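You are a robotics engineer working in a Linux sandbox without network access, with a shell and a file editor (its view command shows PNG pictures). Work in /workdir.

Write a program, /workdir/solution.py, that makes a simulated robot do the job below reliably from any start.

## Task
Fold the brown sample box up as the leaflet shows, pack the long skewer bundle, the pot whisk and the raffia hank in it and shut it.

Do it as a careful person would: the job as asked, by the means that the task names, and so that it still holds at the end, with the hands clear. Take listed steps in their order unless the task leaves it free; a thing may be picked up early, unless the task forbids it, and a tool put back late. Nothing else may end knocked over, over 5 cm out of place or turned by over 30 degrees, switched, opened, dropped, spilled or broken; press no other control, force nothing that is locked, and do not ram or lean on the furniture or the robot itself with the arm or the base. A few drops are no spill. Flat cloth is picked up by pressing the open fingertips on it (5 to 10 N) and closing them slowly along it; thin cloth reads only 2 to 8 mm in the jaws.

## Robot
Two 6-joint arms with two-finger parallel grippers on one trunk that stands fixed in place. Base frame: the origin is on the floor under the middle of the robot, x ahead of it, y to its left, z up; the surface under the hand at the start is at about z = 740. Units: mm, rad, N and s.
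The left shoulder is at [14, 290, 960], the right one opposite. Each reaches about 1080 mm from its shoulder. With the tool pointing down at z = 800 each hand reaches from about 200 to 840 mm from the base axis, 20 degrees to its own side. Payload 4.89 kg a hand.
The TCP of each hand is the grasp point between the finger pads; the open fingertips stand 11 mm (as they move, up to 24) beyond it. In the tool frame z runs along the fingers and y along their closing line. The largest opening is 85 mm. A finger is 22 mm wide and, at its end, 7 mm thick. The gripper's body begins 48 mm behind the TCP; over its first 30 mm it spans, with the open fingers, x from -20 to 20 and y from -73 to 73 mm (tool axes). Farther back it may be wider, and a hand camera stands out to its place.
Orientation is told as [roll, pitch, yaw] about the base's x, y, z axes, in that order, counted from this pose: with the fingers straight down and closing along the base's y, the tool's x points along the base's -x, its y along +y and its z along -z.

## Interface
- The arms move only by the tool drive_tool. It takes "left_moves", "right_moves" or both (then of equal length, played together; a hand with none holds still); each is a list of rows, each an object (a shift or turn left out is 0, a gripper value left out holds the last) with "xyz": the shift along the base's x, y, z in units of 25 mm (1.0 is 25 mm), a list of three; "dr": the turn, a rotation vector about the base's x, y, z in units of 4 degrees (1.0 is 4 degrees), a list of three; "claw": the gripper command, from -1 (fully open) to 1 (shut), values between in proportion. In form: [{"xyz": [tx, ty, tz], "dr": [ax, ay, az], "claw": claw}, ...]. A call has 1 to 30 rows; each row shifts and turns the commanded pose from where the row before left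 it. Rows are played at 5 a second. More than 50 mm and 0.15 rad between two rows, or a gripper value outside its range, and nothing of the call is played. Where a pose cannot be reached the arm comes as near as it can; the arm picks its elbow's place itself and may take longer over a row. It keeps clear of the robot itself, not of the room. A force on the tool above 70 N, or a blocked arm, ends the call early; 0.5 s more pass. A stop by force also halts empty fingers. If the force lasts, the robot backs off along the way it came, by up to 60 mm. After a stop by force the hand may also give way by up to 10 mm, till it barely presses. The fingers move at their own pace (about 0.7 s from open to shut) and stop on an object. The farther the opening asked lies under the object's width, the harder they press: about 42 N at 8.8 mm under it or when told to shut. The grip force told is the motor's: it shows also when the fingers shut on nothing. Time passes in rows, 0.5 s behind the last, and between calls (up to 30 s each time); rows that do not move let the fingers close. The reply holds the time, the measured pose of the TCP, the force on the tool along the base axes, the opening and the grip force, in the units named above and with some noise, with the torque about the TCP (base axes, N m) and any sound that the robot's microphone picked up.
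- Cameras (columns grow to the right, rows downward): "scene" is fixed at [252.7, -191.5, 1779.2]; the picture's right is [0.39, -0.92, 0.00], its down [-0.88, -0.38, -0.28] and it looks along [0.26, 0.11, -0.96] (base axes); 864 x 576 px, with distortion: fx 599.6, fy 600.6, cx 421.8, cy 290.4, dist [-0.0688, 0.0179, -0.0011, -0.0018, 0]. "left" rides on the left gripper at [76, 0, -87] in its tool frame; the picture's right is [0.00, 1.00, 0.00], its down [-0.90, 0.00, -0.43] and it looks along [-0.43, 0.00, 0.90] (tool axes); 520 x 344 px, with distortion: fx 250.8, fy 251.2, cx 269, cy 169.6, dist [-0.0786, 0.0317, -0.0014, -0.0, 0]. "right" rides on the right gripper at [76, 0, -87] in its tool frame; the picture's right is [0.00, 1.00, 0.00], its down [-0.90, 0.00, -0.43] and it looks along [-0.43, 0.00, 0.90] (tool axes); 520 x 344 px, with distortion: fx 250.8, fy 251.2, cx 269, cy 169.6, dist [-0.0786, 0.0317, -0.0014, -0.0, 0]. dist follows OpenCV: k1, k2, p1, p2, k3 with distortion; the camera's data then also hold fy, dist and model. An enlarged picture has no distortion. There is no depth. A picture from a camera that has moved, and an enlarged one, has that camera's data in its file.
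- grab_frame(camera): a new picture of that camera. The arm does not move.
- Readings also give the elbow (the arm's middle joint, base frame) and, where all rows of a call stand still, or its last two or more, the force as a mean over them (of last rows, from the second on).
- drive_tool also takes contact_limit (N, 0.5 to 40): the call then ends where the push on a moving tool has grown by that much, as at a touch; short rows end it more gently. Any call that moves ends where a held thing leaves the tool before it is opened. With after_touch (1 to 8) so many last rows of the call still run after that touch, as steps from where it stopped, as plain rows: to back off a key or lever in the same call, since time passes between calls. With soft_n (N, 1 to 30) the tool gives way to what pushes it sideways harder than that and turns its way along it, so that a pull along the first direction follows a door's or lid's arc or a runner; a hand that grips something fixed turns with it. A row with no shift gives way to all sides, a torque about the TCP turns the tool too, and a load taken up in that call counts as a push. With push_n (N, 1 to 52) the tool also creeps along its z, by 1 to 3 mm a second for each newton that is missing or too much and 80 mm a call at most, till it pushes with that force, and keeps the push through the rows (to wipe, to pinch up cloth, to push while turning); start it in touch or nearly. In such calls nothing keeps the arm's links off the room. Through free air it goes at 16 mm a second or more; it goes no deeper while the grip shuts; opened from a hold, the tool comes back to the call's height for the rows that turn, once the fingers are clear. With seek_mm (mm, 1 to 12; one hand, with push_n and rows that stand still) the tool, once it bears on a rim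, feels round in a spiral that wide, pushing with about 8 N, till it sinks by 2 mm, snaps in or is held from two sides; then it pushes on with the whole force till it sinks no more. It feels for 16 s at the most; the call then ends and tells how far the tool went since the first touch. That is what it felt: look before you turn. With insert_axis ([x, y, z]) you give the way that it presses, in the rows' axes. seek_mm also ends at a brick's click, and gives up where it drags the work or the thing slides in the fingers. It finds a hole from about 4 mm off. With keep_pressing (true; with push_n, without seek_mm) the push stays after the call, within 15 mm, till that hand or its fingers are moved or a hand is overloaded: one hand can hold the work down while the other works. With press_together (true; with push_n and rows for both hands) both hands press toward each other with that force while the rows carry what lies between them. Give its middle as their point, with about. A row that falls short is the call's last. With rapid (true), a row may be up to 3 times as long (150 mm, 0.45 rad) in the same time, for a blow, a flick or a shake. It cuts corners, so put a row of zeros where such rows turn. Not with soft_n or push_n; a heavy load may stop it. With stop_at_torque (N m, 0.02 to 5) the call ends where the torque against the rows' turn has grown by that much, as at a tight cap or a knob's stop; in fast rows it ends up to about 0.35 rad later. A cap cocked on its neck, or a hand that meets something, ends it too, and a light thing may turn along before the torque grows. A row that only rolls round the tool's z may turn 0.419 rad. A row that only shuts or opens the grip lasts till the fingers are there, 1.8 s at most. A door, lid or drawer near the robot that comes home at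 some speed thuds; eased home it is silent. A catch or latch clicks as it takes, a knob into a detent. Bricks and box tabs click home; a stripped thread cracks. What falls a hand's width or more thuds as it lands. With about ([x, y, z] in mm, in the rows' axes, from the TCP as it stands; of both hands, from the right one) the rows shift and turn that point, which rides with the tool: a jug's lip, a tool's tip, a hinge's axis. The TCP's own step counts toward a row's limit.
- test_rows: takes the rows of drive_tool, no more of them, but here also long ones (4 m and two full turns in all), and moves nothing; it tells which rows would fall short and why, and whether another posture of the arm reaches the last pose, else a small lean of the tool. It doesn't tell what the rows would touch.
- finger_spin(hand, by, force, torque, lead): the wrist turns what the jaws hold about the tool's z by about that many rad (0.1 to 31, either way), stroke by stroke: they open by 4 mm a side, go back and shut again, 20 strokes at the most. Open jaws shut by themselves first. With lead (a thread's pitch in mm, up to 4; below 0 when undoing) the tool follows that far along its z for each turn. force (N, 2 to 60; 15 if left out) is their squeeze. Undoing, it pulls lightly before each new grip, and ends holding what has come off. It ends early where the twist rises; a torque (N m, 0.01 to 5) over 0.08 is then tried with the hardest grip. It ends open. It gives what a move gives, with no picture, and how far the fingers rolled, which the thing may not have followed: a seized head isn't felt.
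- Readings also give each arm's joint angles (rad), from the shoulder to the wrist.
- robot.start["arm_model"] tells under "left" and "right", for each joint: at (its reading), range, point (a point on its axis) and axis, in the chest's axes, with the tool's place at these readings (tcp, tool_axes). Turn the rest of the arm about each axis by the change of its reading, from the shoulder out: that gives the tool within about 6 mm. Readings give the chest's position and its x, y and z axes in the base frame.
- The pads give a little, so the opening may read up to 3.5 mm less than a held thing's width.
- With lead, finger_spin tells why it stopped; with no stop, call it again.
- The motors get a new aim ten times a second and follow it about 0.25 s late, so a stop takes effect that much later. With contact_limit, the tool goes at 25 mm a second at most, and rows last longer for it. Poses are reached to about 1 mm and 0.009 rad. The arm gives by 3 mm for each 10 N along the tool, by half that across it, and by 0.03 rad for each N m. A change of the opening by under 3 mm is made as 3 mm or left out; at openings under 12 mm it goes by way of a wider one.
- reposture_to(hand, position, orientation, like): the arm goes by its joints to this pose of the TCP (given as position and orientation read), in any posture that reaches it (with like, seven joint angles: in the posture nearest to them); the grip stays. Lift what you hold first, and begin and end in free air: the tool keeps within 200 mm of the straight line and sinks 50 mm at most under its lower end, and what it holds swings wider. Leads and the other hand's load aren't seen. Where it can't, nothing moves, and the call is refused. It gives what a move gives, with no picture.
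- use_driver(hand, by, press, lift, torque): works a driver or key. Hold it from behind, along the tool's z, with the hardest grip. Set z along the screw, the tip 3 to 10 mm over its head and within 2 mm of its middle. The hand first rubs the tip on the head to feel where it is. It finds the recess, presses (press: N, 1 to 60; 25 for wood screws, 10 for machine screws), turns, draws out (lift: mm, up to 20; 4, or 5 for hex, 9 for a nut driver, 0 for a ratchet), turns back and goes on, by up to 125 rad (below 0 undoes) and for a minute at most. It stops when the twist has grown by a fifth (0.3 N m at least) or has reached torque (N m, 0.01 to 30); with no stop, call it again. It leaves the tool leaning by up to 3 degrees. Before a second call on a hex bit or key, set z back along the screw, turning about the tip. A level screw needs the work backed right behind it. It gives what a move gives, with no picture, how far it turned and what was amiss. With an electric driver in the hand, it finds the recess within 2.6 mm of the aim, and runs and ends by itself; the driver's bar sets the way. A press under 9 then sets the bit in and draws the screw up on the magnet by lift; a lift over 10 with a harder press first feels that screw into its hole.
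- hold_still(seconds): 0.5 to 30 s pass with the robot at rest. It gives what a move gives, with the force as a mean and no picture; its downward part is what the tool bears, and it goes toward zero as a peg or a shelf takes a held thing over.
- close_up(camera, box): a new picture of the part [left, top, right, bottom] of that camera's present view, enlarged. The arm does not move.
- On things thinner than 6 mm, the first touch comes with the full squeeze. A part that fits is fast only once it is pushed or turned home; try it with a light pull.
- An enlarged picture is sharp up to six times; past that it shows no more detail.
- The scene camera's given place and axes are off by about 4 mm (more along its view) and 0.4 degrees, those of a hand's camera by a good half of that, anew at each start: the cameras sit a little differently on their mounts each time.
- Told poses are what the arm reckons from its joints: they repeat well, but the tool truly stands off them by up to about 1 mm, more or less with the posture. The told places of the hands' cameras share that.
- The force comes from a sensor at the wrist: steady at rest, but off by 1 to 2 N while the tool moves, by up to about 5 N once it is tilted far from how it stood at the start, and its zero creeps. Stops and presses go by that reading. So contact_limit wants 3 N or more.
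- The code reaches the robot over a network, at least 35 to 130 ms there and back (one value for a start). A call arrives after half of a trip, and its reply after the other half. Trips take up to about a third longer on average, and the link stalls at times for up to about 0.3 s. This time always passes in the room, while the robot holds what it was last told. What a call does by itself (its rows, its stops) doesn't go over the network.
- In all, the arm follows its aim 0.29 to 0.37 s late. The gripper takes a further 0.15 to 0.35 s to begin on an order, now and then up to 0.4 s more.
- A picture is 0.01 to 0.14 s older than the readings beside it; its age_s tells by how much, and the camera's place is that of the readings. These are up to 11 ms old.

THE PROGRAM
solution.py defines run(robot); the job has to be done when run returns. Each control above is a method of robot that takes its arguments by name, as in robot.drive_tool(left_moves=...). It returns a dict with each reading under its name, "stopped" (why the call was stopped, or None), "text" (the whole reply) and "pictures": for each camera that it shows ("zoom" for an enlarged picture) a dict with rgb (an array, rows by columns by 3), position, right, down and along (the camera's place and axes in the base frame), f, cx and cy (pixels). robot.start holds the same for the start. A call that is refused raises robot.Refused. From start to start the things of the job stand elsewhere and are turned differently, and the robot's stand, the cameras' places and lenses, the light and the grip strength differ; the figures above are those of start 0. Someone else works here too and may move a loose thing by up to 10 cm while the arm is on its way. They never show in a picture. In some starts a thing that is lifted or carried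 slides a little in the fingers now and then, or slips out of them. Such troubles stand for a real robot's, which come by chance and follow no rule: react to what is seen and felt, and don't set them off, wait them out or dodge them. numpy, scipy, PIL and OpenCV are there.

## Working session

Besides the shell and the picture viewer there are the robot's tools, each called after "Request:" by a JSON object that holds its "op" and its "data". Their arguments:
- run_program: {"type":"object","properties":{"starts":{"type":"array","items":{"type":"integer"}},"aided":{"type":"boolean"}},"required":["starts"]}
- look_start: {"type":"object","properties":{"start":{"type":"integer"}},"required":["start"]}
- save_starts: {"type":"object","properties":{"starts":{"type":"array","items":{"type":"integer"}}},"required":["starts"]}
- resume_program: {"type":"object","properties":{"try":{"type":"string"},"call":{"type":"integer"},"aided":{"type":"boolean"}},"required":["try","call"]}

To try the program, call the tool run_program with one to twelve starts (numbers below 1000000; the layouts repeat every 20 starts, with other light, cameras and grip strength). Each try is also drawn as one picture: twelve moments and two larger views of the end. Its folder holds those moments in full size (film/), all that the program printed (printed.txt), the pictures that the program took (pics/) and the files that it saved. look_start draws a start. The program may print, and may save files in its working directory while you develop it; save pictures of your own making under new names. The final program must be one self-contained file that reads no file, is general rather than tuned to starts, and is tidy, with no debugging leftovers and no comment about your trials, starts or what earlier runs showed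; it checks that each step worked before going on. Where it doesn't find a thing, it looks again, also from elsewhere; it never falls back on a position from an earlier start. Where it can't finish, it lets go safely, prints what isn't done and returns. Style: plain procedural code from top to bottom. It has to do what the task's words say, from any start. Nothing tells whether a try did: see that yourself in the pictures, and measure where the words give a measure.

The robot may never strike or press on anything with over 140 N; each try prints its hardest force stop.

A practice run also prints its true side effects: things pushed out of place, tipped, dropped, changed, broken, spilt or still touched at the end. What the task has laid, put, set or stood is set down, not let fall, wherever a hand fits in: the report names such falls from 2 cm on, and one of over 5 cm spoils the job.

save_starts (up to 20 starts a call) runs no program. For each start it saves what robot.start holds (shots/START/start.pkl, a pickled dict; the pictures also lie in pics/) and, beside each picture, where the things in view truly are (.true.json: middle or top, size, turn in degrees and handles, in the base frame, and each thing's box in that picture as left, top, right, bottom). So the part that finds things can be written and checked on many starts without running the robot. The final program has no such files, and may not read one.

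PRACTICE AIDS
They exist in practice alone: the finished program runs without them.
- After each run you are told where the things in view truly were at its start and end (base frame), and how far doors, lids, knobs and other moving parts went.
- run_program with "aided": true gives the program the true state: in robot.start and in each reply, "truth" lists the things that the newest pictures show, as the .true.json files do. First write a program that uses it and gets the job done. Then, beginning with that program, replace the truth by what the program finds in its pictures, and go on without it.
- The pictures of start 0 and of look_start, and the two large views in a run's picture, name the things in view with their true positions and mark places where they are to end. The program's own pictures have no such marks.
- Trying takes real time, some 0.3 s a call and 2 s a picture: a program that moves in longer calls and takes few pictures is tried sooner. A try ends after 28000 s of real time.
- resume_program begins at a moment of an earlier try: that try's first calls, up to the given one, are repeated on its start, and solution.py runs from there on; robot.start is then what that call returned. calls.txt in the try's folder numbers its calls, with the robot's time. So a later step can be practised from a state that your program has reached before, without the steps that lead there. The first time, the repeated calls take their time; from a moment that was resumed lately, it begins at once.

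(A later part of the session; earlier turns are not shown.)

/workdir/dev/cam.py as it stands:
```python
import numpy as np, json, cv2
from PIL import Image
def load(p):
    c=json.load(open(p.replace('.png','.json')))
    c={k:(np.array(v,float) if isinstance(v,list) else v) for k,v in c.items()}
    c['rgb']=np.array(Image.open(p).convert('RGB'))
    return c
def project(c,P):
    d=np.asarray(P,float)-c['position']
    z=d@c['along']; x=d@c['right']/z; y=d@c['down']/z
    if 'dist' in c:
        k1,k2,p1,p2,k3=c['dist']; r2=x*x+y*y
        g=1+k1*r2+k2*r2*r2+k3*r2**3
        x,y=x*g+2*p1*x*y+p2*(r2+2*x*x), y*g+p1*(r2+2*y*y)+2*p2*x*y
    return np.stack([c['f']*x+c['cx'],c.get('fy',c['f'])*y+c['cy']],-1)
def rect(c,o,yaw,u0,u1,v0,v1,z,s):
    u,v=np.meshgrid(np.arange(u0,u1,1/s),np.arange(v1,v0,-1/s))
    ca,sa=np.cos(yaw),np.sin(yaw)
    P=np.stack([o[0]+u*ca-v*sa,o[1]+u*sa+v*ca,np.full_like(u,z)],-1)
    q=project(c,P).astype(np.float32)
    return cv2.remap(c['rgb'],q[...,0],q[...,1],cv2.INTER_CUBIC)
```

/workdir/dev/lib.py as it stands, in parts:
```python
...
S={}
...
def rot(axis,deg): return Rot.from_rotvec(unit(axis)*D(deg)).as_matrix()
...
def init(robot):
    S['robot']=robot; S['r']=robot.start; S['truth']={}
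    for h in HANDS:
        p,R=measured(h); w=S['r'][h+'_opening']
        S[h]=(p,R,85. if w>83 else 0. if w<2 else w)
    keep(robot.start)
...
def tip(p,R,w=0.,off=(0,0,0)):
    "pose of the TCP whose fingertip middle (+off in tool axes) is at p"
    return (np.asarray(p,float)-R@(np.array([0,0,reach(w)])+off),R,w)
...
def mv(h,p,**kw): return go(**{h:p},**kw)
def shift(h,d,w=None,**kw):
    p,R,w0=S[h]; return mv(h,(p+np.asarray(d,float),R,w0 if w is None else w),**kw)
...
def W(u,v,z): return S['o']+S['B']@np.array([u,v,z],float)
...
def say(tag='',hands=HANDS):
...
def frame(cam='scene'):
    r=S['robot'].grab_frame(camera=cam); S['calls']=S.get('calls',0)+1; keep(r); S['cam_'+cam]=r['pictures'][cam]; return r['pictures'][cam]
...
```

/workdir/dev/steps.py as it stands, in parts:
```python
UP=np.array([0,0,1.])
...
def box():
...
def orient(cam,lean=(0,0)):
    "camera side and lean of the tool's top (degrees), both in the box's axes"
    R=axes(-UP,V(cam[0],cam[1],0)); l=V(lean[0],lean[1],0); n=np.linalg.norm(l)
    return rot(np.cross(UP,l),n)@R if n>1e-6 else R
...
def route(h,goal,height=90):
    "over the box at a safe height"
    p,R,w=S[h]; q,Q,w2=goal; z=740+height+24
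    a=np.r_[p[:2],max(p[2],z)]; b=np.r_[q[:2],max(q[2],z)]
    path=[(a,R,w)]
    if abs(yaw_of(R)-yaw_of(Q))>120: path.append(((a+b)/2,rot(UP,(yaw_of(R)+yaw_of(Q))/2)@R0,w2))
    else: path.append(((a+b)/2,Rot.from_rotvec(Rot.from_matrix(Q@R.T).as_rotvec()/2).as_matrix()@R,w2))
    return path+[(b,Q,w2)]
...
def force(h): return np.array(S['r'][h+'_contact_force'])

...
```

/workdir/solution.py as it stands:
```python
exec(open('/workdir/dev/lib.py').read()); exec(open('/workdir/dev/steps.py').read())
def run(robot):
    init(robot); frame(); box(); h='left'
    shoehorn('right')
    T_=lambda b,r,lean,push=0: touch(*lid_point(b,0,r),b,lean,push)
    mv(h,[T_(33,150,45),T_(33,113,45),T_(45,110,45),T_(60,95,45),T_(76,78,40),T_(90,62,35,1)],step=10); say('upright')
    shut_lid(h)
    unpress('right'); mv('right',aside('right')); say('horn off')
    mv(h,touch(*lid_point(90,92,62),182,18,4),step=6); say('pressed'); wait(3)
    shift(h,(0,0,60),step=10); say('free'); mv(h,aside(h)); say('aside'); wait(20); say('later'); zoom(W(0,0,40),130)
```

View /workdir/v/m.png

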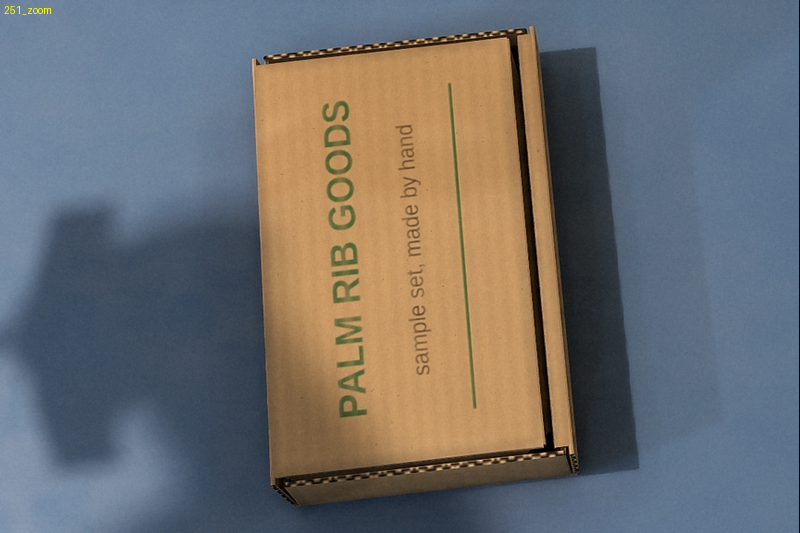

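```bash
cd /workdir
grep -l "rot(" runs/00*/solution.py; for r in 002 003 004; do echo == $r; cat runs/${r}_*/solution.py | head -30; cat runs/${r}_*/printed.txt | cut -c1-170 | head -24; done
```

```text
runs/004_start0/solution.py
runs/005_start0/solution.py
runs/006_start0/solution.py
runs/007_start0/solution.py
runs/008_start0/solution.py
== 002
import numpy as np, os, sys
def run(robot):
    print(os.getcwd(), os.listdir('.'), os.path.exists('/workdir/v'))
    print([m for m in dir(robot) if not m.startswith('_')])
    r=robot.drive_tool(left_moves=[{"xyz":[-0.5,1.5,0]}]*10)
    print(r['text']); print(r.keys()); print(r['pictures'].keys())
    print(r.get('truth'))
    r=robot.grab_frame(camera='scene')
    print(r['text']); print(r.keys())
    for b in [(310,0,440,100),(420,20,560,130),(300,60,430,160),(400,90,540,190),(300,100,440,200),(400,130,530,220)]:
        r=robot.close_up(camera='scene',box=list(b))
    print(r['text']); print({k:(v.shape if k=='rgb' else v) for k,v in r['pictures']['zoom'].items()})
    r=robot.close_up(camera='scene',box=[150,130,420,350])
/workdir/runs/002_start0 ['.link', 'solution.py', 'printed.txt', 'pics'] True
['Refused', 'start']
t: 2.7
left_position: [425.2, 476.4, 1061.5]
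left_orientation: [-0.004, -0.002, 0.0]
left_contact_force: [0.8, -0.4, 0.0]
left_torque: [0.08, 0.11, 0.0]
left_opening: 85.2
left_finger_force: 0.0
left_joint angles: [-0.527, -0.346, 0.0, 2.059, 1.714, 1.566, -0.527]
left_elbow: [-61.0, 342.1, 1359.9]
right_position: [637.2, -398.0, 1025.0]
right_orientation: [0.002, -0.003, -0.002]
right_contact_force: [0.0, -0.3, -0.5]
right_torque: [0.03, 0.03, 0.0]
right_opening: 85.2
right_finger_force: 0.0
right_joint angles: [-0.197, 0.201, 0.0, 1.653, 1.857, 1.569, -0.195]
right_elbow: [144.9, -430.2, 1376.0]
left joints allow a turn about the tool's z of: [2.443, -3.491]
chest position: [-0.2, -0.2, 960.1]
chest axes: [[1.0, 0.0001, 0.0001], [-0.0001, 1.0, 0.0], [-0.0001, 0.0, 1.0]]
dict_keys(['stopped', 'text', 't', 'left_position', 'left_orientation', 'left_contact_force', 'left_torque', 'left_opening', 'left_finger_force', 'left_joint angles', 'le
dict_keys([])
== 003
exec(open('/workdir/dev/lib.py').read())
def run(robot):
    init(robot); box(); say('start')
    RL=axes(V(0,0.45,-1)*[1,-1,1],V(1,0,0)*-1)
    RR=axes((0,0,-1),V(1,0,0)*-1)
    RL=axes(V(0,-0.5,-1),V(-1,0,0))
    go(left=tip(W(0,30,120),RL),right=tip(W(-160,0,150)+[0,-250,0],RR)); say('above')
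    go(left=tip(W(0,30,20),RL)); say('low')
    shift('left',(0,0,-25),contact_limit=4,step=2); say('touch')
    for i in range(3):
        shift('left',(0,0,-1)); say('press')
    shift('left',(0,0,0)); say('zero')
    shift('left',(0,0,0)); say('zero')
    frame()
    RR=axes((0,0,-1),V(1,0,0))
    print(test(right=tip(W(-170,0,100),RR)))
    RR=axes((0,0,-1),V(-1,0,0))
    go(right=[tip(W(-170,0,100),RR),tip(W(-170,0,10),RR)]); say('beside')
    shift('right',(0,0,-14),contact_limit=4,step=1); say('touch')
    for i in range(6):
        shift('right',(0,0,0.4)); say('up',['right'])
    zoom(half=220); frame('right'); frame('left')
[0] start: L tip[15.7, -41.7, 310.7] e[0.0, 0.0, 0.0] F[0.0, 0.0, 0.0] w85.2 R tip[87.0, -543.9, 273.9] e[0.0, 0.0, 0.0] F[0.0, 0.0, 0.0] w85.2 | box [534.0, 143.0, 741.0
[1] above: L tip[0.4, 30.6, 119.3] e[0.4, 0.6, -0.7] F[2.7, -0.6, 0.2] w0.0 R tip[-167.4, -249.9, 149.7] e[0.0, 0.1, -0.3] F[0.6, 0.2, -0.2] w0.0 | box [534.0, 143.0, 741
[2] low: L tip[0.6, 30.2, 19.1] e[0.6, 0.2, -0.9] F[1.7, -0.3, 0.9] w0.0 R tip[-167.3, -250.2, 149.9] e[0.1, -0.3, -0.1] F[0.4, 0.1, -0.1] w0.0 | box [534.0, 143.0, 741.0
  STOP: stopped in row 11 (left hand): the force on the tool changed by as much as was asked; the commanded pose now lies on the row's line, as far along as the tool got
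[3] touch: L tip[0.9, 30.4, 4.1] e[0.0, 0.0, 0.0] F[2.0, -0.6, 1.5] w0.0 R tip[-167.2, -250.1, 149.9] e[0.2, -0.2, -0.1] F[0.5, -0.0, -0.1] w0.0 | box [534.0, 143.0, 741.
[4] press: L tip[0.9, 30.4, 3.9] e[0.0, 0.0, 0.8] F[1.6, -0.8, 3.0] w0.0 R tip[-167.2, -250.1, 149.9] e[0.2, -0.2, -0.1] F[0.4, -0.0, 0.1] w0.0 | box [534.0, 143.0, 741.0
[5] press: L tip[0.9, 30.4, 3.7] e[0.0, 0.1, 1.6] F[1.2, -0.7, 5.4] w0.0 R tip[-167.3, -250.2, 149.9] e[0.1, -0.3, -0.1] F[0.5, 0.2, -0.2] w0.0 | box [534.0, 143.0, 741.0
[6] press: L tip[0.8, 30.4, 3.5] e[-0.1, 0.1, 2.4] F[0.2, -0.8, 8.4] w0.0 R tip[-167.3, -250.2, 149.9] e[0.1, -0.3, -0.1] F[0.3, 0.1, -0.3] w0.0 | box [534.0, 143.0, 741.
[7] zero: L tip[0.8, 30.4, 3.4] e[-0.1, 0.1, 2.3] F[0.5, -0.7, 7.9] w0.0 R tip[-167.3, -250.2, 149.9] e[0.1, -0.3, -0.1] F[0.5, 0.2, -0.1] w0.0 | box [534.0, 143.0, 741.0
[8] zero: L tip[0.8, 30.4, 3.4] e[-0.1, 0.1, 2.3] F[0.5, -0.5, 8.0] w0.0 R tip[-167.3, -250.2, 149.9] e[0.1, -0.3, -0.1] F[0.5, -0.0, -0.2] w0.0 | box [534.0, 143.0, 741.
right hand would fall short: row 2 (row 2: joint 6 at its end (1 is at the shoulder); short by 67.0 mm and 0.82 rad; another posture of the arm reaches the last pose)
[10] beside: L tip[0.9, 30.4, 3.5] e[0.0, 0.1, 2.4] F[0.3, -0.9, 8.5] w0.0 R tip[-169.8, -0.2, 9.7] e[0.2, -0.1, -0.3] F[0.3, 0.1, 0.0] w0.0 | box [534.0, 143.0, 741.0] 2
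  STOP: stopped in row 12 (right hand): the force on the tool changed by as much as was asked; the commanded pose now lies on the row's line, as far along as the tool got
[11] touch: L tip[1.0, 30.7, 3.9] e[0.1, 0.3, 2.8] F[1.9, -1.3, 2.1] w0.0 R tip[-170.1, -0.0, -0.2] e[0.0, 0.0, 0.0] F[0.0, 0.0, 0.4] w0.0 | box [534.0, 143.0, 741.0] 2.0
[12] up: R tip[-170.1, -0.0, -0.2] e[0.0, 0.0, -0.4] F[0.1, -0.0, 0.5] w0.0 | box [534.0, 143.0, 741.0] 2.0 tilt 0 
[13] up: R tip[-170.1, -0.0, 0.9] e[0.0, 0.0, 0.3] F[0.0, 0.2, -0.3] w0.0 | box [534.0, 143.0, 741.0] 2.0 tilt 0 
[14] up: R tip[-170.1, -0.0, 0.8] e[0.0, 0.0, -0.2] F[-0.1, 0.1, -0.3] w0.0 | box [534.0, 143.0, 741.0] 2.0 tilt 0 
[15] up: R tip[-170.0, 0.1, 0.9] e[0.0, 0.1, -0.5] F[0.1, 0.1, -0.5] w0.0 | box [534.0, 143.0, 741.0] 2.0 tilt 0 
[16] up: R tip[-170.1, -0.0, 2.0] e[0.0, 0.0, 0.2] F[-0.1, 0.0, -0.2] w0.0 | box [534.0, 143.0, 741.0] 2.0 tilt 0 
[17] up: R tip[-170.2, -0.0, 1.9] e[-0.1, 0.0, -0.3] F[0.0, 0.2, -0.3] w0.0 | box [534.0, 143.0, 741.0] 2.0 tilt 0 
== 004
exec(open('/workdir/dev/lib.py').read())
def run(robot):
    init(robot); S['o']=np.array([534,143,740.]); S['B']=rot((0,0,1),1.8); say('start')
    shift('left',(0,0,-5)); say('press')
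    RR=S['right'][1]
    def P(u,z): return tip(W(u-11,0,z),RR)
    mv('right',P(-153,0.8)); say('near')
    for u in (-151,-150,-149,-148):
        mv('right',P(u,0.8)); say('push',['right'])
    for a in (5,10,20,30):
        mv('right',P(-111.5-36.3*math.cos(D(a)),0.8+38.3*math.sin(D(a))*0.8),step=2); say('a%d'%a,['right'])
    frame('left')
    def fold(a):
        h=22 if a<=90 else None
        if a<=90: return P(-111.5-h/math.tan(D(a))-1.5/math.sin(D(a)),1.5+h)
        return P(-111.5-24*math.cos(D(a))-1.5*math.sin(D(a)),1.5+24*math.sin(D(a))-1.5*math.cos(D(a)))
    for top in (60,90,110,130,150):
        mv('right',[fold(a) for a in range(40,top+1,10)],step=5); say('fold%d'%top,['right'])
        if top==90: frame('left')
        mv('right',[fold(a) for a in range(top,30,-10)]+[P(-155,20)],step=10); say('free',['right'])
    robot.hold_still(seconds=10); shift('right',(0,0,0)); say('later')
    frame('left')
[0] start: L tip[0.9, 30.6, 4.0] e[0.0, 0.0, 0.0] F[1.9, -1.1, 2.1] w0.0 R tip[-170.0, 0.1, 0.7] e[0.0, 0.0, 0.0] F[-0.1, 0.1, -0.3] w0.0 | box [534.0, 143.0, 741.0] 2.0 
[1] press: L tip[0.8, 30.4, 3.1] e[-0.1, -0.1, 4.1] F[-0.5, -0.5, 12.0] w0.0 R tip[-170.2, 0.1, 0.8] e[-0.2, 0.0, 0.1] F[0.2, 0.1, -0.4] w0.0 | box [534.0, 143.0, 741.0] 
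[2] near: L tip[0.9, 30.5, 3.1] e[-0.1, 0.0, 4.1] F[-0.2, -0.6, 12.0] w0.0 R tip[-163.7, 0.5, 1.0] e[0.2, 0.5, 0.2] F[0.0, 0.1, 0.0] w0.0 | box [534.0, 143.0, 741.0] 2.0 
[3] push: R tip[-161.7, 0.3, 1.2] e[0.2, 0.3, 0.4] F[-0.1, 0.5, 0.0] w0.0 | box [534.0, 143.0, 741.0] 2.0 tilt 0 
[4] push: R tip[-160.9, 0.6, 1.2] e[0.0, 0.6, 0.4] F[0.0, 0.1, -0.2] w0.0 | box [534.0, 143.0, 741.0] 2.0 tilt 0 
[5] push: R tip[-160.0, -0.1, 1.2] e[0.0, -0.1, 0.4] F[-0.9, 0.2, -0.5] w0.0 | box [534.0, 143.0, 741.0] 2.0 tilt 0 
[6] push: R tip[-160.0, 0.3, 1.3] e[-1.0, 0.2, 0.5] F[-2.5, -0.0, -0.6] w0.0 | box [534.0, 143.0, 741.0] 2.0 tilt 0 
[7] a5: R tip[-157.4, -0.0, 3.8] e[1.3, 0.0, 0.3] F[-0.1, 0.4, -0.5] w0.0 | box [535.0, 144.0, 741.0] 2.0 tilt 0 
[8] a10: R tip[-158.0, -0.2, 5.8] e[0.3, -0.2, -0.4] F[0.2, 0.1, -0.3] w0.0 | box [535.0, 144.0, 741.0] 2.0 tilt 0 
[9] a20: R tip[-156.3, -0.2, 11.5] e[0.4, -0.2, 0.2] F[0.1, 0.1, -0.5] w0.0 | box [535.0, 144.0, 741.0] 2.0 tilt 0 
[10] a30: R tip[-153.6, -0.4, 16.5] e[0.4, -0.4, 0.3] F[0.1, 0.3, -0.5] w0.0 | box [535.0, 144.0, 741.0] 2.0 tilt 0 
[12] fold60: R tip[-137.1, -0.3, 23.5] e[-0.1, -0.3, -0.0] F[-0.4, 0.2, -0.5] w0.0 | box [535.0, 144.0, 741.0] 2.0 tilt 0 
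[13] free: R tip[-165.6, -0.2, 20.2] e[0.3, -0.2, 0.2] F[0.2, -0.2, 0.0] w0.0 | box [535.0, 144.0, 741.0] 2.0 tilt 0 
[14] fold90: R tip[-123.6, -0.2, 23.3] e[0.4, -0.2, -0.2] F[0.2, 0.4, -0.2] w0.0 | box [535.0, 144.0, 741.0] 2.0 tilt 0 
[16] free: R tip[-165.7, -0.4, 20.5] e[0.2, -0.4, 0.5] F[0.5, 0.3, -0.5] w0.0 | box [535.0, 144.0, 741.0] 2.0 tilt 0 
[17] fold110: R tip[-115.7, -0.1, 24.9] e[-0.0, -0.1, 0.3] F[-0.2, 0.0, -0.3] w0.0 | box [535.0, 144.0, 741.0] 2.0 tilt 0 
[18] free: R tip[-165.9, -0.8, 19.7] e[0.0, -0.8, -0.3] F[0.0, 0.0, -0.2] w0.0 | box [535.0, 144.0, 741.0] 2.0 tilt 0 
[19] fold130: R tip[-108.3, -0.6, 21.2] e[-0.1, -0.6, 0.3] F[-0.1, 0.2, -0.4] w0.0 | box [535.0, 144.0, 741.0] 2.0 tilt 0 
[20] free: R tip[-165.9, -0.3, 20.3] e[0.0, -0.3, 0.3] F[0.5, 0.2, -0.1] w0.0 | box [535.0, 144.0, 741.0] 2.0 tilt 0 
[21] fold150: R tip[-102.9, -0.5, 14.8] e[-0.5, -0.5, -0.0] F[-0.2, 0.2, 0.3] w0.0 | box [535.0, 144.0, 741.0] 2.0 tilt 0 
[22] free: R tip[-166.5, -1.1, 19.5] e[-0.6, -1.1, -0.5] F[0.6, 0.5, -0.1] w0.0 | box [535.0, 144.0, 741.0] 2.0 tilt 0 
[23] later: L tip[1.4, 30.6, 3.1] e[0.4, 0.1, 4.1] F[1.1, -0.1, 11.5] w0.0 R tip[-166.4, -1.1, 19.5] e[-0.4, -1.1, -0.5] F[0.5, 0.1, 0.0] w0.0 | box [535.0, 144.0, 741.0]
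```

```bash
cd /workdir; cat > solution.py <<'EOF'
exec(open('/workdir/dev/lib.py').read()); exec(open('/workdir/dev/steps.py').read())
def run(robot):
    init(robot); frame(); box(); h='left'
    for (u,v,cam,f,w) in ((0,56,(0,1),8,85),(0,0,(0,1),4,85),(130,0,(-1,0),6,85),(0,88,(0,1),6,85)):
        box(); R=orient(cam); g=tip(W(u,v,10),R,w); mv(h,route(h,g,40)+[g]); f0=force(h)
        mv(h,tip(W(u,v,3-f*.33),R,w),step=3); say(f'pressed {u},{v}',[h]); print(force(h)-f0)
        p,R,w=S[h]
        for a in (15,30):
            mv(h,(p,rot(UP,a)@R,w),turn=.06); say(f'turn{a}',[h]); print(S['r']['left_torque'])
        mv(h,(p+[0,30,0],rot(UP,30)@R,w),step=6); say('drag',[h])
        mv(h,(p,R,w),turn=.06,step=6); say('back',[h])
        shift(h,UP*20)
EOF
```

```text
(no output)
```

Request:
{"op": "run_program", "data": {"starts": [0], "aided": true}}

```text
start 0: the program ran to its end; ended at 52 s after 29 calls; force stops 0; side effects: none; picture: runs/042_start0/film.png
truly, at the start (base frame, mm): brown sample box middle [534.0, 143.0, 741.0], turned 2.0 degrees; long skewer bundle middle [497.0, -311.0, 755.0], turned 41.0 degrees; brown sample box inside top [534.0, 145.0, 743.0], turned 2.0 degrees; pot whisk middle [459.0, -265.0, 753.0], turned 41.0 degrees; raffia hank middle [419.0, -220.0, 753.0], turned 41.0 degrees; napkin middle [795.0, -300.0, 767.0], its own corners [[794.0, -337.0, 740.0], [844.0, -298.0, 741.0], [762.0, -174.0, 749.0], [694.0, -282.0, 740.0]], 22% lying open; brown sample box front wall middle [537.0, 55.0, 741.0], turned to -0.0 degrees (shut 90.0, open 0.0); brown sample box wall top middle [538.0, 33.0, 741.0], turned to -0.0 degrees (shut 90.0, open 0.0); brown sample box inner wall middle [538.0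, 11.0, 741.0], turned to 0.0 degrees (shut 90.0, open 0.0); brown sample box right side middle [664.0, 148.0, 741.0], turned to 0.0 degrees (shut 90.0, open 0.0); brown sample box right front ear middle [667.0, 59.0, 741.0], turned to 0.0 degrees (shut 90.0, open 0.0); brown sample box back wall middle [531.0, 232.0, 741.0], turned to -0.0 degrees (shut 90.0, open 0.0); brown sample box left side middle [403.0, 139.0, 741.0], turned to 0.0 degrees (shut 90.0, open 0.0); brown sample box left front ear middle [407.0, 50.0, 741.0], turned to 0.0 degrees (shut 90.0, open 0.0); goods tray middle [458.0, -266.0, 746.0], turned 41.0 degrees; brown sample box right back ear middle [661.0, 235.0, 741.0], turned to 0.0 degrees (shut 90.0, open 0.0)
truly, at the end (base frame, mm): brown sample box middle [526.0, 205.0, 742.0], turned -6.0 degrees; long skewer bundle middle [497.0, -311.0, 755.0], turned 41.0 degrees; brown sample box inside top [526.0, 206.0, 743.0], turned -6.0 degrees; pot whisk middle [459.0, -265.0, 753.0], turned 41.0 degrees; raffia hank middle [419.0, -220.0, 753.0], turned 41.0 degrees; brown sample box back wall middle [535.0, 293.0, 742.0], turned to -0.0 degrees (shut 90.0, open 0.0); brown sample box lid middle [544.0, 375.0, 742.0], turned to 0.0 degrees (shut 90.0, open 0.0); brown sample box right back ear middle [665.0, 278.0, 742.0], turned to 0.0 degrees (shut 90.0, open 0.0); brown sample box left back ear middle [405.0, 305.0, 742.0], turned to 0.0 degrees (shut 90.0, open 0.0); brown sample box right side middle [656.0, 191.0, 742.0], turned to 0.0 degrees (shut 90.0, open 0.0); brown sample box left side middle [396.0, 218.0, 742.0], turned to 0.0 degrees (shut 90.0, open 0.0); brown sample box right lid wing middle [664.0, 365.0, 742.0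], turned to 0.0 degrees (shut 90.0, open 0.0); brown sample box left lid wing middle [424.0, 390.0, 742.0], turned to 0.0 degrees (shut 90.0, open 0.0); brown sample box front wall middle [517.0, 117.0, 742.0], turned to 0.0 degrees (shut 90.0, open 0.0); brown sample box lid flap middle [552.0, 453.0, 742.0], turned to 0.0 degrees (shut 90.0, open 0.0); brown sample box wall top middle [514.0, 95.0, 742.0], turned to -0.0 degrees (shut 90.0, open 0.0)
truly, parts that move: brown sample box front wall turns from 90 (shut) to 0 (open) degrees: -0 at the start, -0 to -0 on the way, 0 at the end; brown sample box wall top turns from 90 (shut) to 0 (open) degrees: -0 at the start, -0 to -0 on the way, -0 at the end; brown sample box inner wall turns from 90 (shut) to 0 (open) degrees: 0 at the start, 0 to 0 on the way, -0 at the end; brown sample box right side turns from 90 (shut) to 0 (open) degrees: 0 at the start, 0 to 0 on the way, 0 at the end; brown sample box right front ear turns from 90 (shut) to 0 (open) degrees: 0 at the start, 0 to 0 on the way, 0 at the end; brown sample box back wall turns from 90 (shut) to 0 (open) degrees: -0 at the start, -0 to -0 on the way, -0 at the end; brown sample box left side turns from 90 (shut) to 0 (open) degrees: 0 at the start, 0 to 0 on the way, 0 at the end; brown sample box left front ear turns from 90 (shut) to 0 (open) degrees: 0 at the start, 0 to 0 on the way, 0 at the end
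[3] pressed 0,56: L(-0.4,55.9,2.4) F(-0.1,-0.4,6.2) w85 |534,143,2 
[-0.4  0.3  5.9]
[4] turn15: L(0.3,55.6,2.3) F(-1.0,0.1,8.3) w86 |534,143,2 
[0.08, 0.0, -0.22]
[5] turn30: L(0.5,55.9,2.2) F(-0.2,-0.4,7.5) w86 |535,142,3 
[0.05, 0.05, -0.21]
[6] drag: L(1.2,84.6,2.4) F(-0.2,-3.8,7.3) w86 |533,166,3 
[7] back: L(-0.2,56.2,2.6) F(-0.0,1.9,6.6) w86 |530,158,0 
[10] pressed 0,0: L(-0.8,-0.0,2.3) F(-1.3,-0.3,2.8) w85 |530,158,0 
[-1.9  0.2  2.4]
[11] turn15: L(-0.5,-0.3,2.4) F(0.3,0.5,3.6) w85 |530,158,0 
[-0.06, 0.04, -0.09]
[12] turn30: L(-0.5,-0.4,2.4) F(-0.5,0.2,3.3) w85 |530,158,0 
[0.04, -0.04, -0.1]
[13] drag: L(-0.7,29.6,2.6) F(0.4,-2.3,3.4) w85 |530,178,0 
[14] back: L(-0.7,0.0,2.5) F(0.1,0.8,3.1) w85 |528,171,-1 
[17] pressed 130,0: L(128.8,0.5,2.2) F(-1.0,-0.2,5.6) w85 |528,171,-1 
[-1.2  0.6  4.9]
[18] turn15: L(129.9,0.0,2.3) F(1.0,0.9,5.3) w85 |528,170,-1 
[0.08, 0.04, -0.13]
[19] turn30: L(129.9,0.3,2.3) F(0.2,0.6,4.7) w85 |528,169,0 
[0.03, 0.05, -0.15]
[20] drag: L(128.9,29.5,2.2) F(-0.3,-3.1,4.3) w86 |529,188,1 
[21] back: L(129.2,1.1,2.1) F(-0.1,1.4,5.9) w86 |530,189,-4 
[24] pressed 0,88: L(-1.3,88.9,2.2) F(-1.5,-0.2,6.8) w86 |530,189,-4 
[-1.5  1.1  6.5]
[25] turn15: L(-0.8,88.5,2.3) F(-0.5,-0.4,6.0) w85 |531,188,-4 
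[0.11, 0.09, -0.12]
[26] turn30: L(-0.8,88.5,2.3) F(0.6,-1.0,5.1) w85 |531,188,-3 
[0.02, 0.06, -0.1]
[27] drag: L(-3.1,117.7,2.2) F(0.8,-2.7,5.9) w86 |530,212,-3 
[28] back: L(-1.1,89.1,2.7) F(1.3,1.8,6.0) w86 |526,205,-6
```

```bash
cd /workdir
ls shots/0 shots/0/pics; python3 - <<'EOF'
import json,glob,numpy as np,cv2,sys
sys.path.insert(0,'/workdir/dev')
from cam import *
tiles=[]
for s in range(20):
    T={}
    for f in glob.glob(f'/workdir/shots/{s}/pics/*.true.json'):
        d=json.load(open(f)); d=d if isinstance(d,list) else d.get('things',d)
        for t in d: T[t['name']]=t
    if s==0: print({k:v for k,v in T.items() if k in('pot whisk','raffia hank','long skewer bundle','goods tray')})
    g=[T.get(n) for n in ('long skewer bundle','pot whisk','raffia hank')]
    print(s,[(t['centre'],t['size'],t['yaw']) if t else None for t in g], T['brown sample box']['size'] if 'brown sample box' in T else None)
EOF
```

```text
shots/0:
pics
start.pkl

shots/0/pics:
000_left.json
000_left.png
000_left.true.json
000_right.json
000_right.png
000_right.true.json
000_scene.json
000_scene.png
000_scene.true.json
{'long skewer bundle': {'name': 'long skewer bundle', 'centre': [497.0, -311.0, 755.0], 'size': [160.0, 23.0, 23.0], 'yaw': 41.0, 'tilt': 0, 'foot_top_z': [744.0, 767.0], 'box': [-3, 64, 53, 117]}, 'pot whisk': {'name': 'pot whisk', 'centre': [459.0, -265.0, 753.0], 'size': [147.0, 32.0, 18.0], 'yaw': 41.0, 'tilt': 0, 'foot_top_z': [743.0, 762.0], 'box': [-4, 15, 69, 88]}, 'raffia hank': {'name': 'raffia hank', 'centre': [419.0, -220.0, 753.0], 'size': [140.0, 28.0, 18.0], 'yaw': 41.0, 'tilt': 0, 'foot_top_z': [744.0, 762.0], 'box': [-6, -15, 88, 57]}, 'goods tray': {'name': 'goods tray', 'centre': [458.0, -266.0, 746.0], 'size': [200.0, 200.0, 12.0], 'yaw': 41.0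, 'tilt': 0, 'foot_top_z': [740.0, 752.0], 'box': [-6, -15, 117, 135]}}
0 [([497.0, -311.0, 755.0], [160.0, 23.0, 23.0], 41.0), ([459.0, -265.0, 753.0], [147.0, 32.0, 18.0], 41.0), ([419.0, -220.0, 753.0], [140.0, 28.0, 18.0], 41.0)] [223.0, 138.0, 3.0]
1 [([530.0, -279.0, 755.0], [160.0, 23.0, 23.0], -164.0), ([545.0, -337.0, 753.0], [147.0, 32.0, 18.0], -164.0), ([564.0, -394.0, 753.0], [140.0, 28.0, 18.0], -164.0)] [223.0, 138.0, 3.0]
2 [([542.0, -260.0, 755.0], [160.0, 23.0, 23.0], 30.0), ([513.0, -207.0, 753.0], [147.0, 32.0, 18.0], 30.0), ([482.0, -156.0, 753.0], [140.0, 28.0, 18.0], 30.0)] [223.0, 138.0, 3.0]
3 [([494.0, -312.0, 755.0], [160.0, 23.0, 23.0], -49.0), ([541.0, -274.0, 753.0], [147.0, 32.0, 18.0], -49.0), ([585.0, -234.0, 753.0], [140.0, 28.0, 18.0], -49.0)] [223.0, 138.0, 3.0]
4 [([495.0, -413.0, 755.0], [160.0, 23.0, 23.0], 41.0), ([456.0, -367.0, 753.0], [147.0, 32.0, 18.0], 41.0), ([416.0, -322.0, 753.0], [140.0, 28.0, 18.0], 41.0)] [223.0, 138.0, 3.0]
5 [([452.0, -331.0, 755.0], [160.0, 23.0, 23.0], -16.0), ([470.0, -274.0, 753.0], [147.0, 32.0, 18.0], -16.0), ([486.0, -216.0, 753.0], [140.0, 28.0, 18.0], -16.0)] [223.0, 138.0, 3.0]
6 [([491.0, -149.0, 755.0], [160.0, 23.0, 23.0], 162.0), ([471.0, -206.0, 753.0], [147.0, 32.0, 18.0], 162.0), ([454.0, -263.0, 753.0], [140.0, 28.0, 18.0], 162.0)] [223.0, 138.0, 3.0]
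7 [([465.0, -303.0, 755.0], [160.0, 23.0, 23.0], -84.0), ([524.0, -298.0, 753.0], [147.0, 32.0, 18.0], -84.0), ([584.0, -289.0, 753.0], [140.0, 28.0, 18.0], -84.0)] [223.0, 138.0, 3.0]
8 [([639.0, -193.0, 755.0], [160.0, 23.0, 23.0], 96.0), ([579.0, -198.0, 753.0], [147.0, 32.0, 18.0], 96.0), ([519.0, -205.0, 753.0], [140.0, 28.0, 18.0], 96.0)] [223.0, 138.0, 3.0]
9 [([558.0, -320.0, 755.0], [160.0, 23.0, 23.0], 93.0), ([498.0, -321.0, 753.0], [147.0, 32.0, 18.0], 93.0), ([438.0, -325.0, 753.0], [140.0, 28.0, 18.0], 93.0)] [223.0, 138.0, 3.0]
10 [([458.0, -200.0, 755.0], [160.0, 23.0, 23.0], -112.0), ([513.0, -224.0, 753.0], [147.0, 32.0, 18.0], -112.0), ([569.0, -245.0, 753.0], [140.0, 28.0, 18.0], -112.0)] [223.0, 138.0, 3.0]
11 [([443.0, -369.0, 755.0], [160.0, 23.0, 23.0], 42.0), ([403.0, -324.0, 753.0], [147.0, 32.0, 18.0], 42.0), ([362.0, -280.0, 753.0], [140.0, 28.0, 18.0], 42.0)] [223.0, 138.0, 3.0]
12 [([411.0, -103.0, 755.0], [160.0, 23.0, 23.0], -104.0), ([469.0, -119.0, 753.0], [147.0, 32.0, 18.0], -104.0), ([527.0, -133.0, 753.0], [140.0, 28.0, 18.0], -104.0)] [223.0, 138.0, 3.0]
13 [([549.0, -194.0, 755.0], [160.0, 23.0, 23.0], 102.0), ([490.0, -205.0, 753.0], [147.0, 32.0, 18.0], 102.0), ([431.0, -219.0, 753.0], [140.0, 28.0, 18.0], 102.0)] [223.0, 138.0, 3.0]
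14 [([491.0, -248.0, 755.0], [160.0, 23.0, 23.0], 135.0), ([448.0, -289.0, 753.0], [147.0, 32.0, 18.0], 135.0), ([406.0, -333.0, 753.0], [140.0, 28.0, 18.0], 135.0)] [223.0, 138.0, 3.0]
15 [([583.0, -247.0, 755.0], [160.0, 23.0, 23.0], 86.0), ([523.0, -241.0, 753.0], [147.0, 32.0, 18.0], 86.0), ([463.0, -239.0, 753.0], [140.0, 28.0, 18.0], 86.0)] [223.0, 138.0, 3.0]
16 [([415.0, -248.0, 755.0], [160.0, 23.0, 23.0], -106.0), ([473.0, -265.0, 753.0], [147.0, 32.0, 18.0], -106.0), ([531.0, -280.0, 753.0], [140.0, 28.0, 18.0], -106.0)] [223.0, 138.0, 3.0]
17 [([510.0, -238.0, 755.0], [160.0, 23.0, 23.0], -92.0), ([570.0, -242.0, 753.0], [147.0, 32.0, 18.0], -92.0), ([630.0, -242.0, 753.0], [140.0, 28.0, 18.0], -92.0)] [223.0, 138.0, 3.0]
18 [([410.0, -217.0, 755.0], [160.0, 23.0, 23.0], -126.0), ([458.0, -253.0, 753.0], [147.0, 32.0, 18.0], -126.0), ([507.0, -287.0, 753.0], [140.0, 28.0, 18.0], -126.0)] [223.0, 138.0, 3.0]
19 [([475.0, -301.0, 755.0], [160.0, 23.0, 23.0], -102.0), ([534.0, -314.0, 753.0], [147.0, 32.0, 18.0], -102.0), ([593.0, -325.0, 753.0], [140.0, 28.0, 18.0], -102.0)] [223.0, 138.0, 3.0]
```

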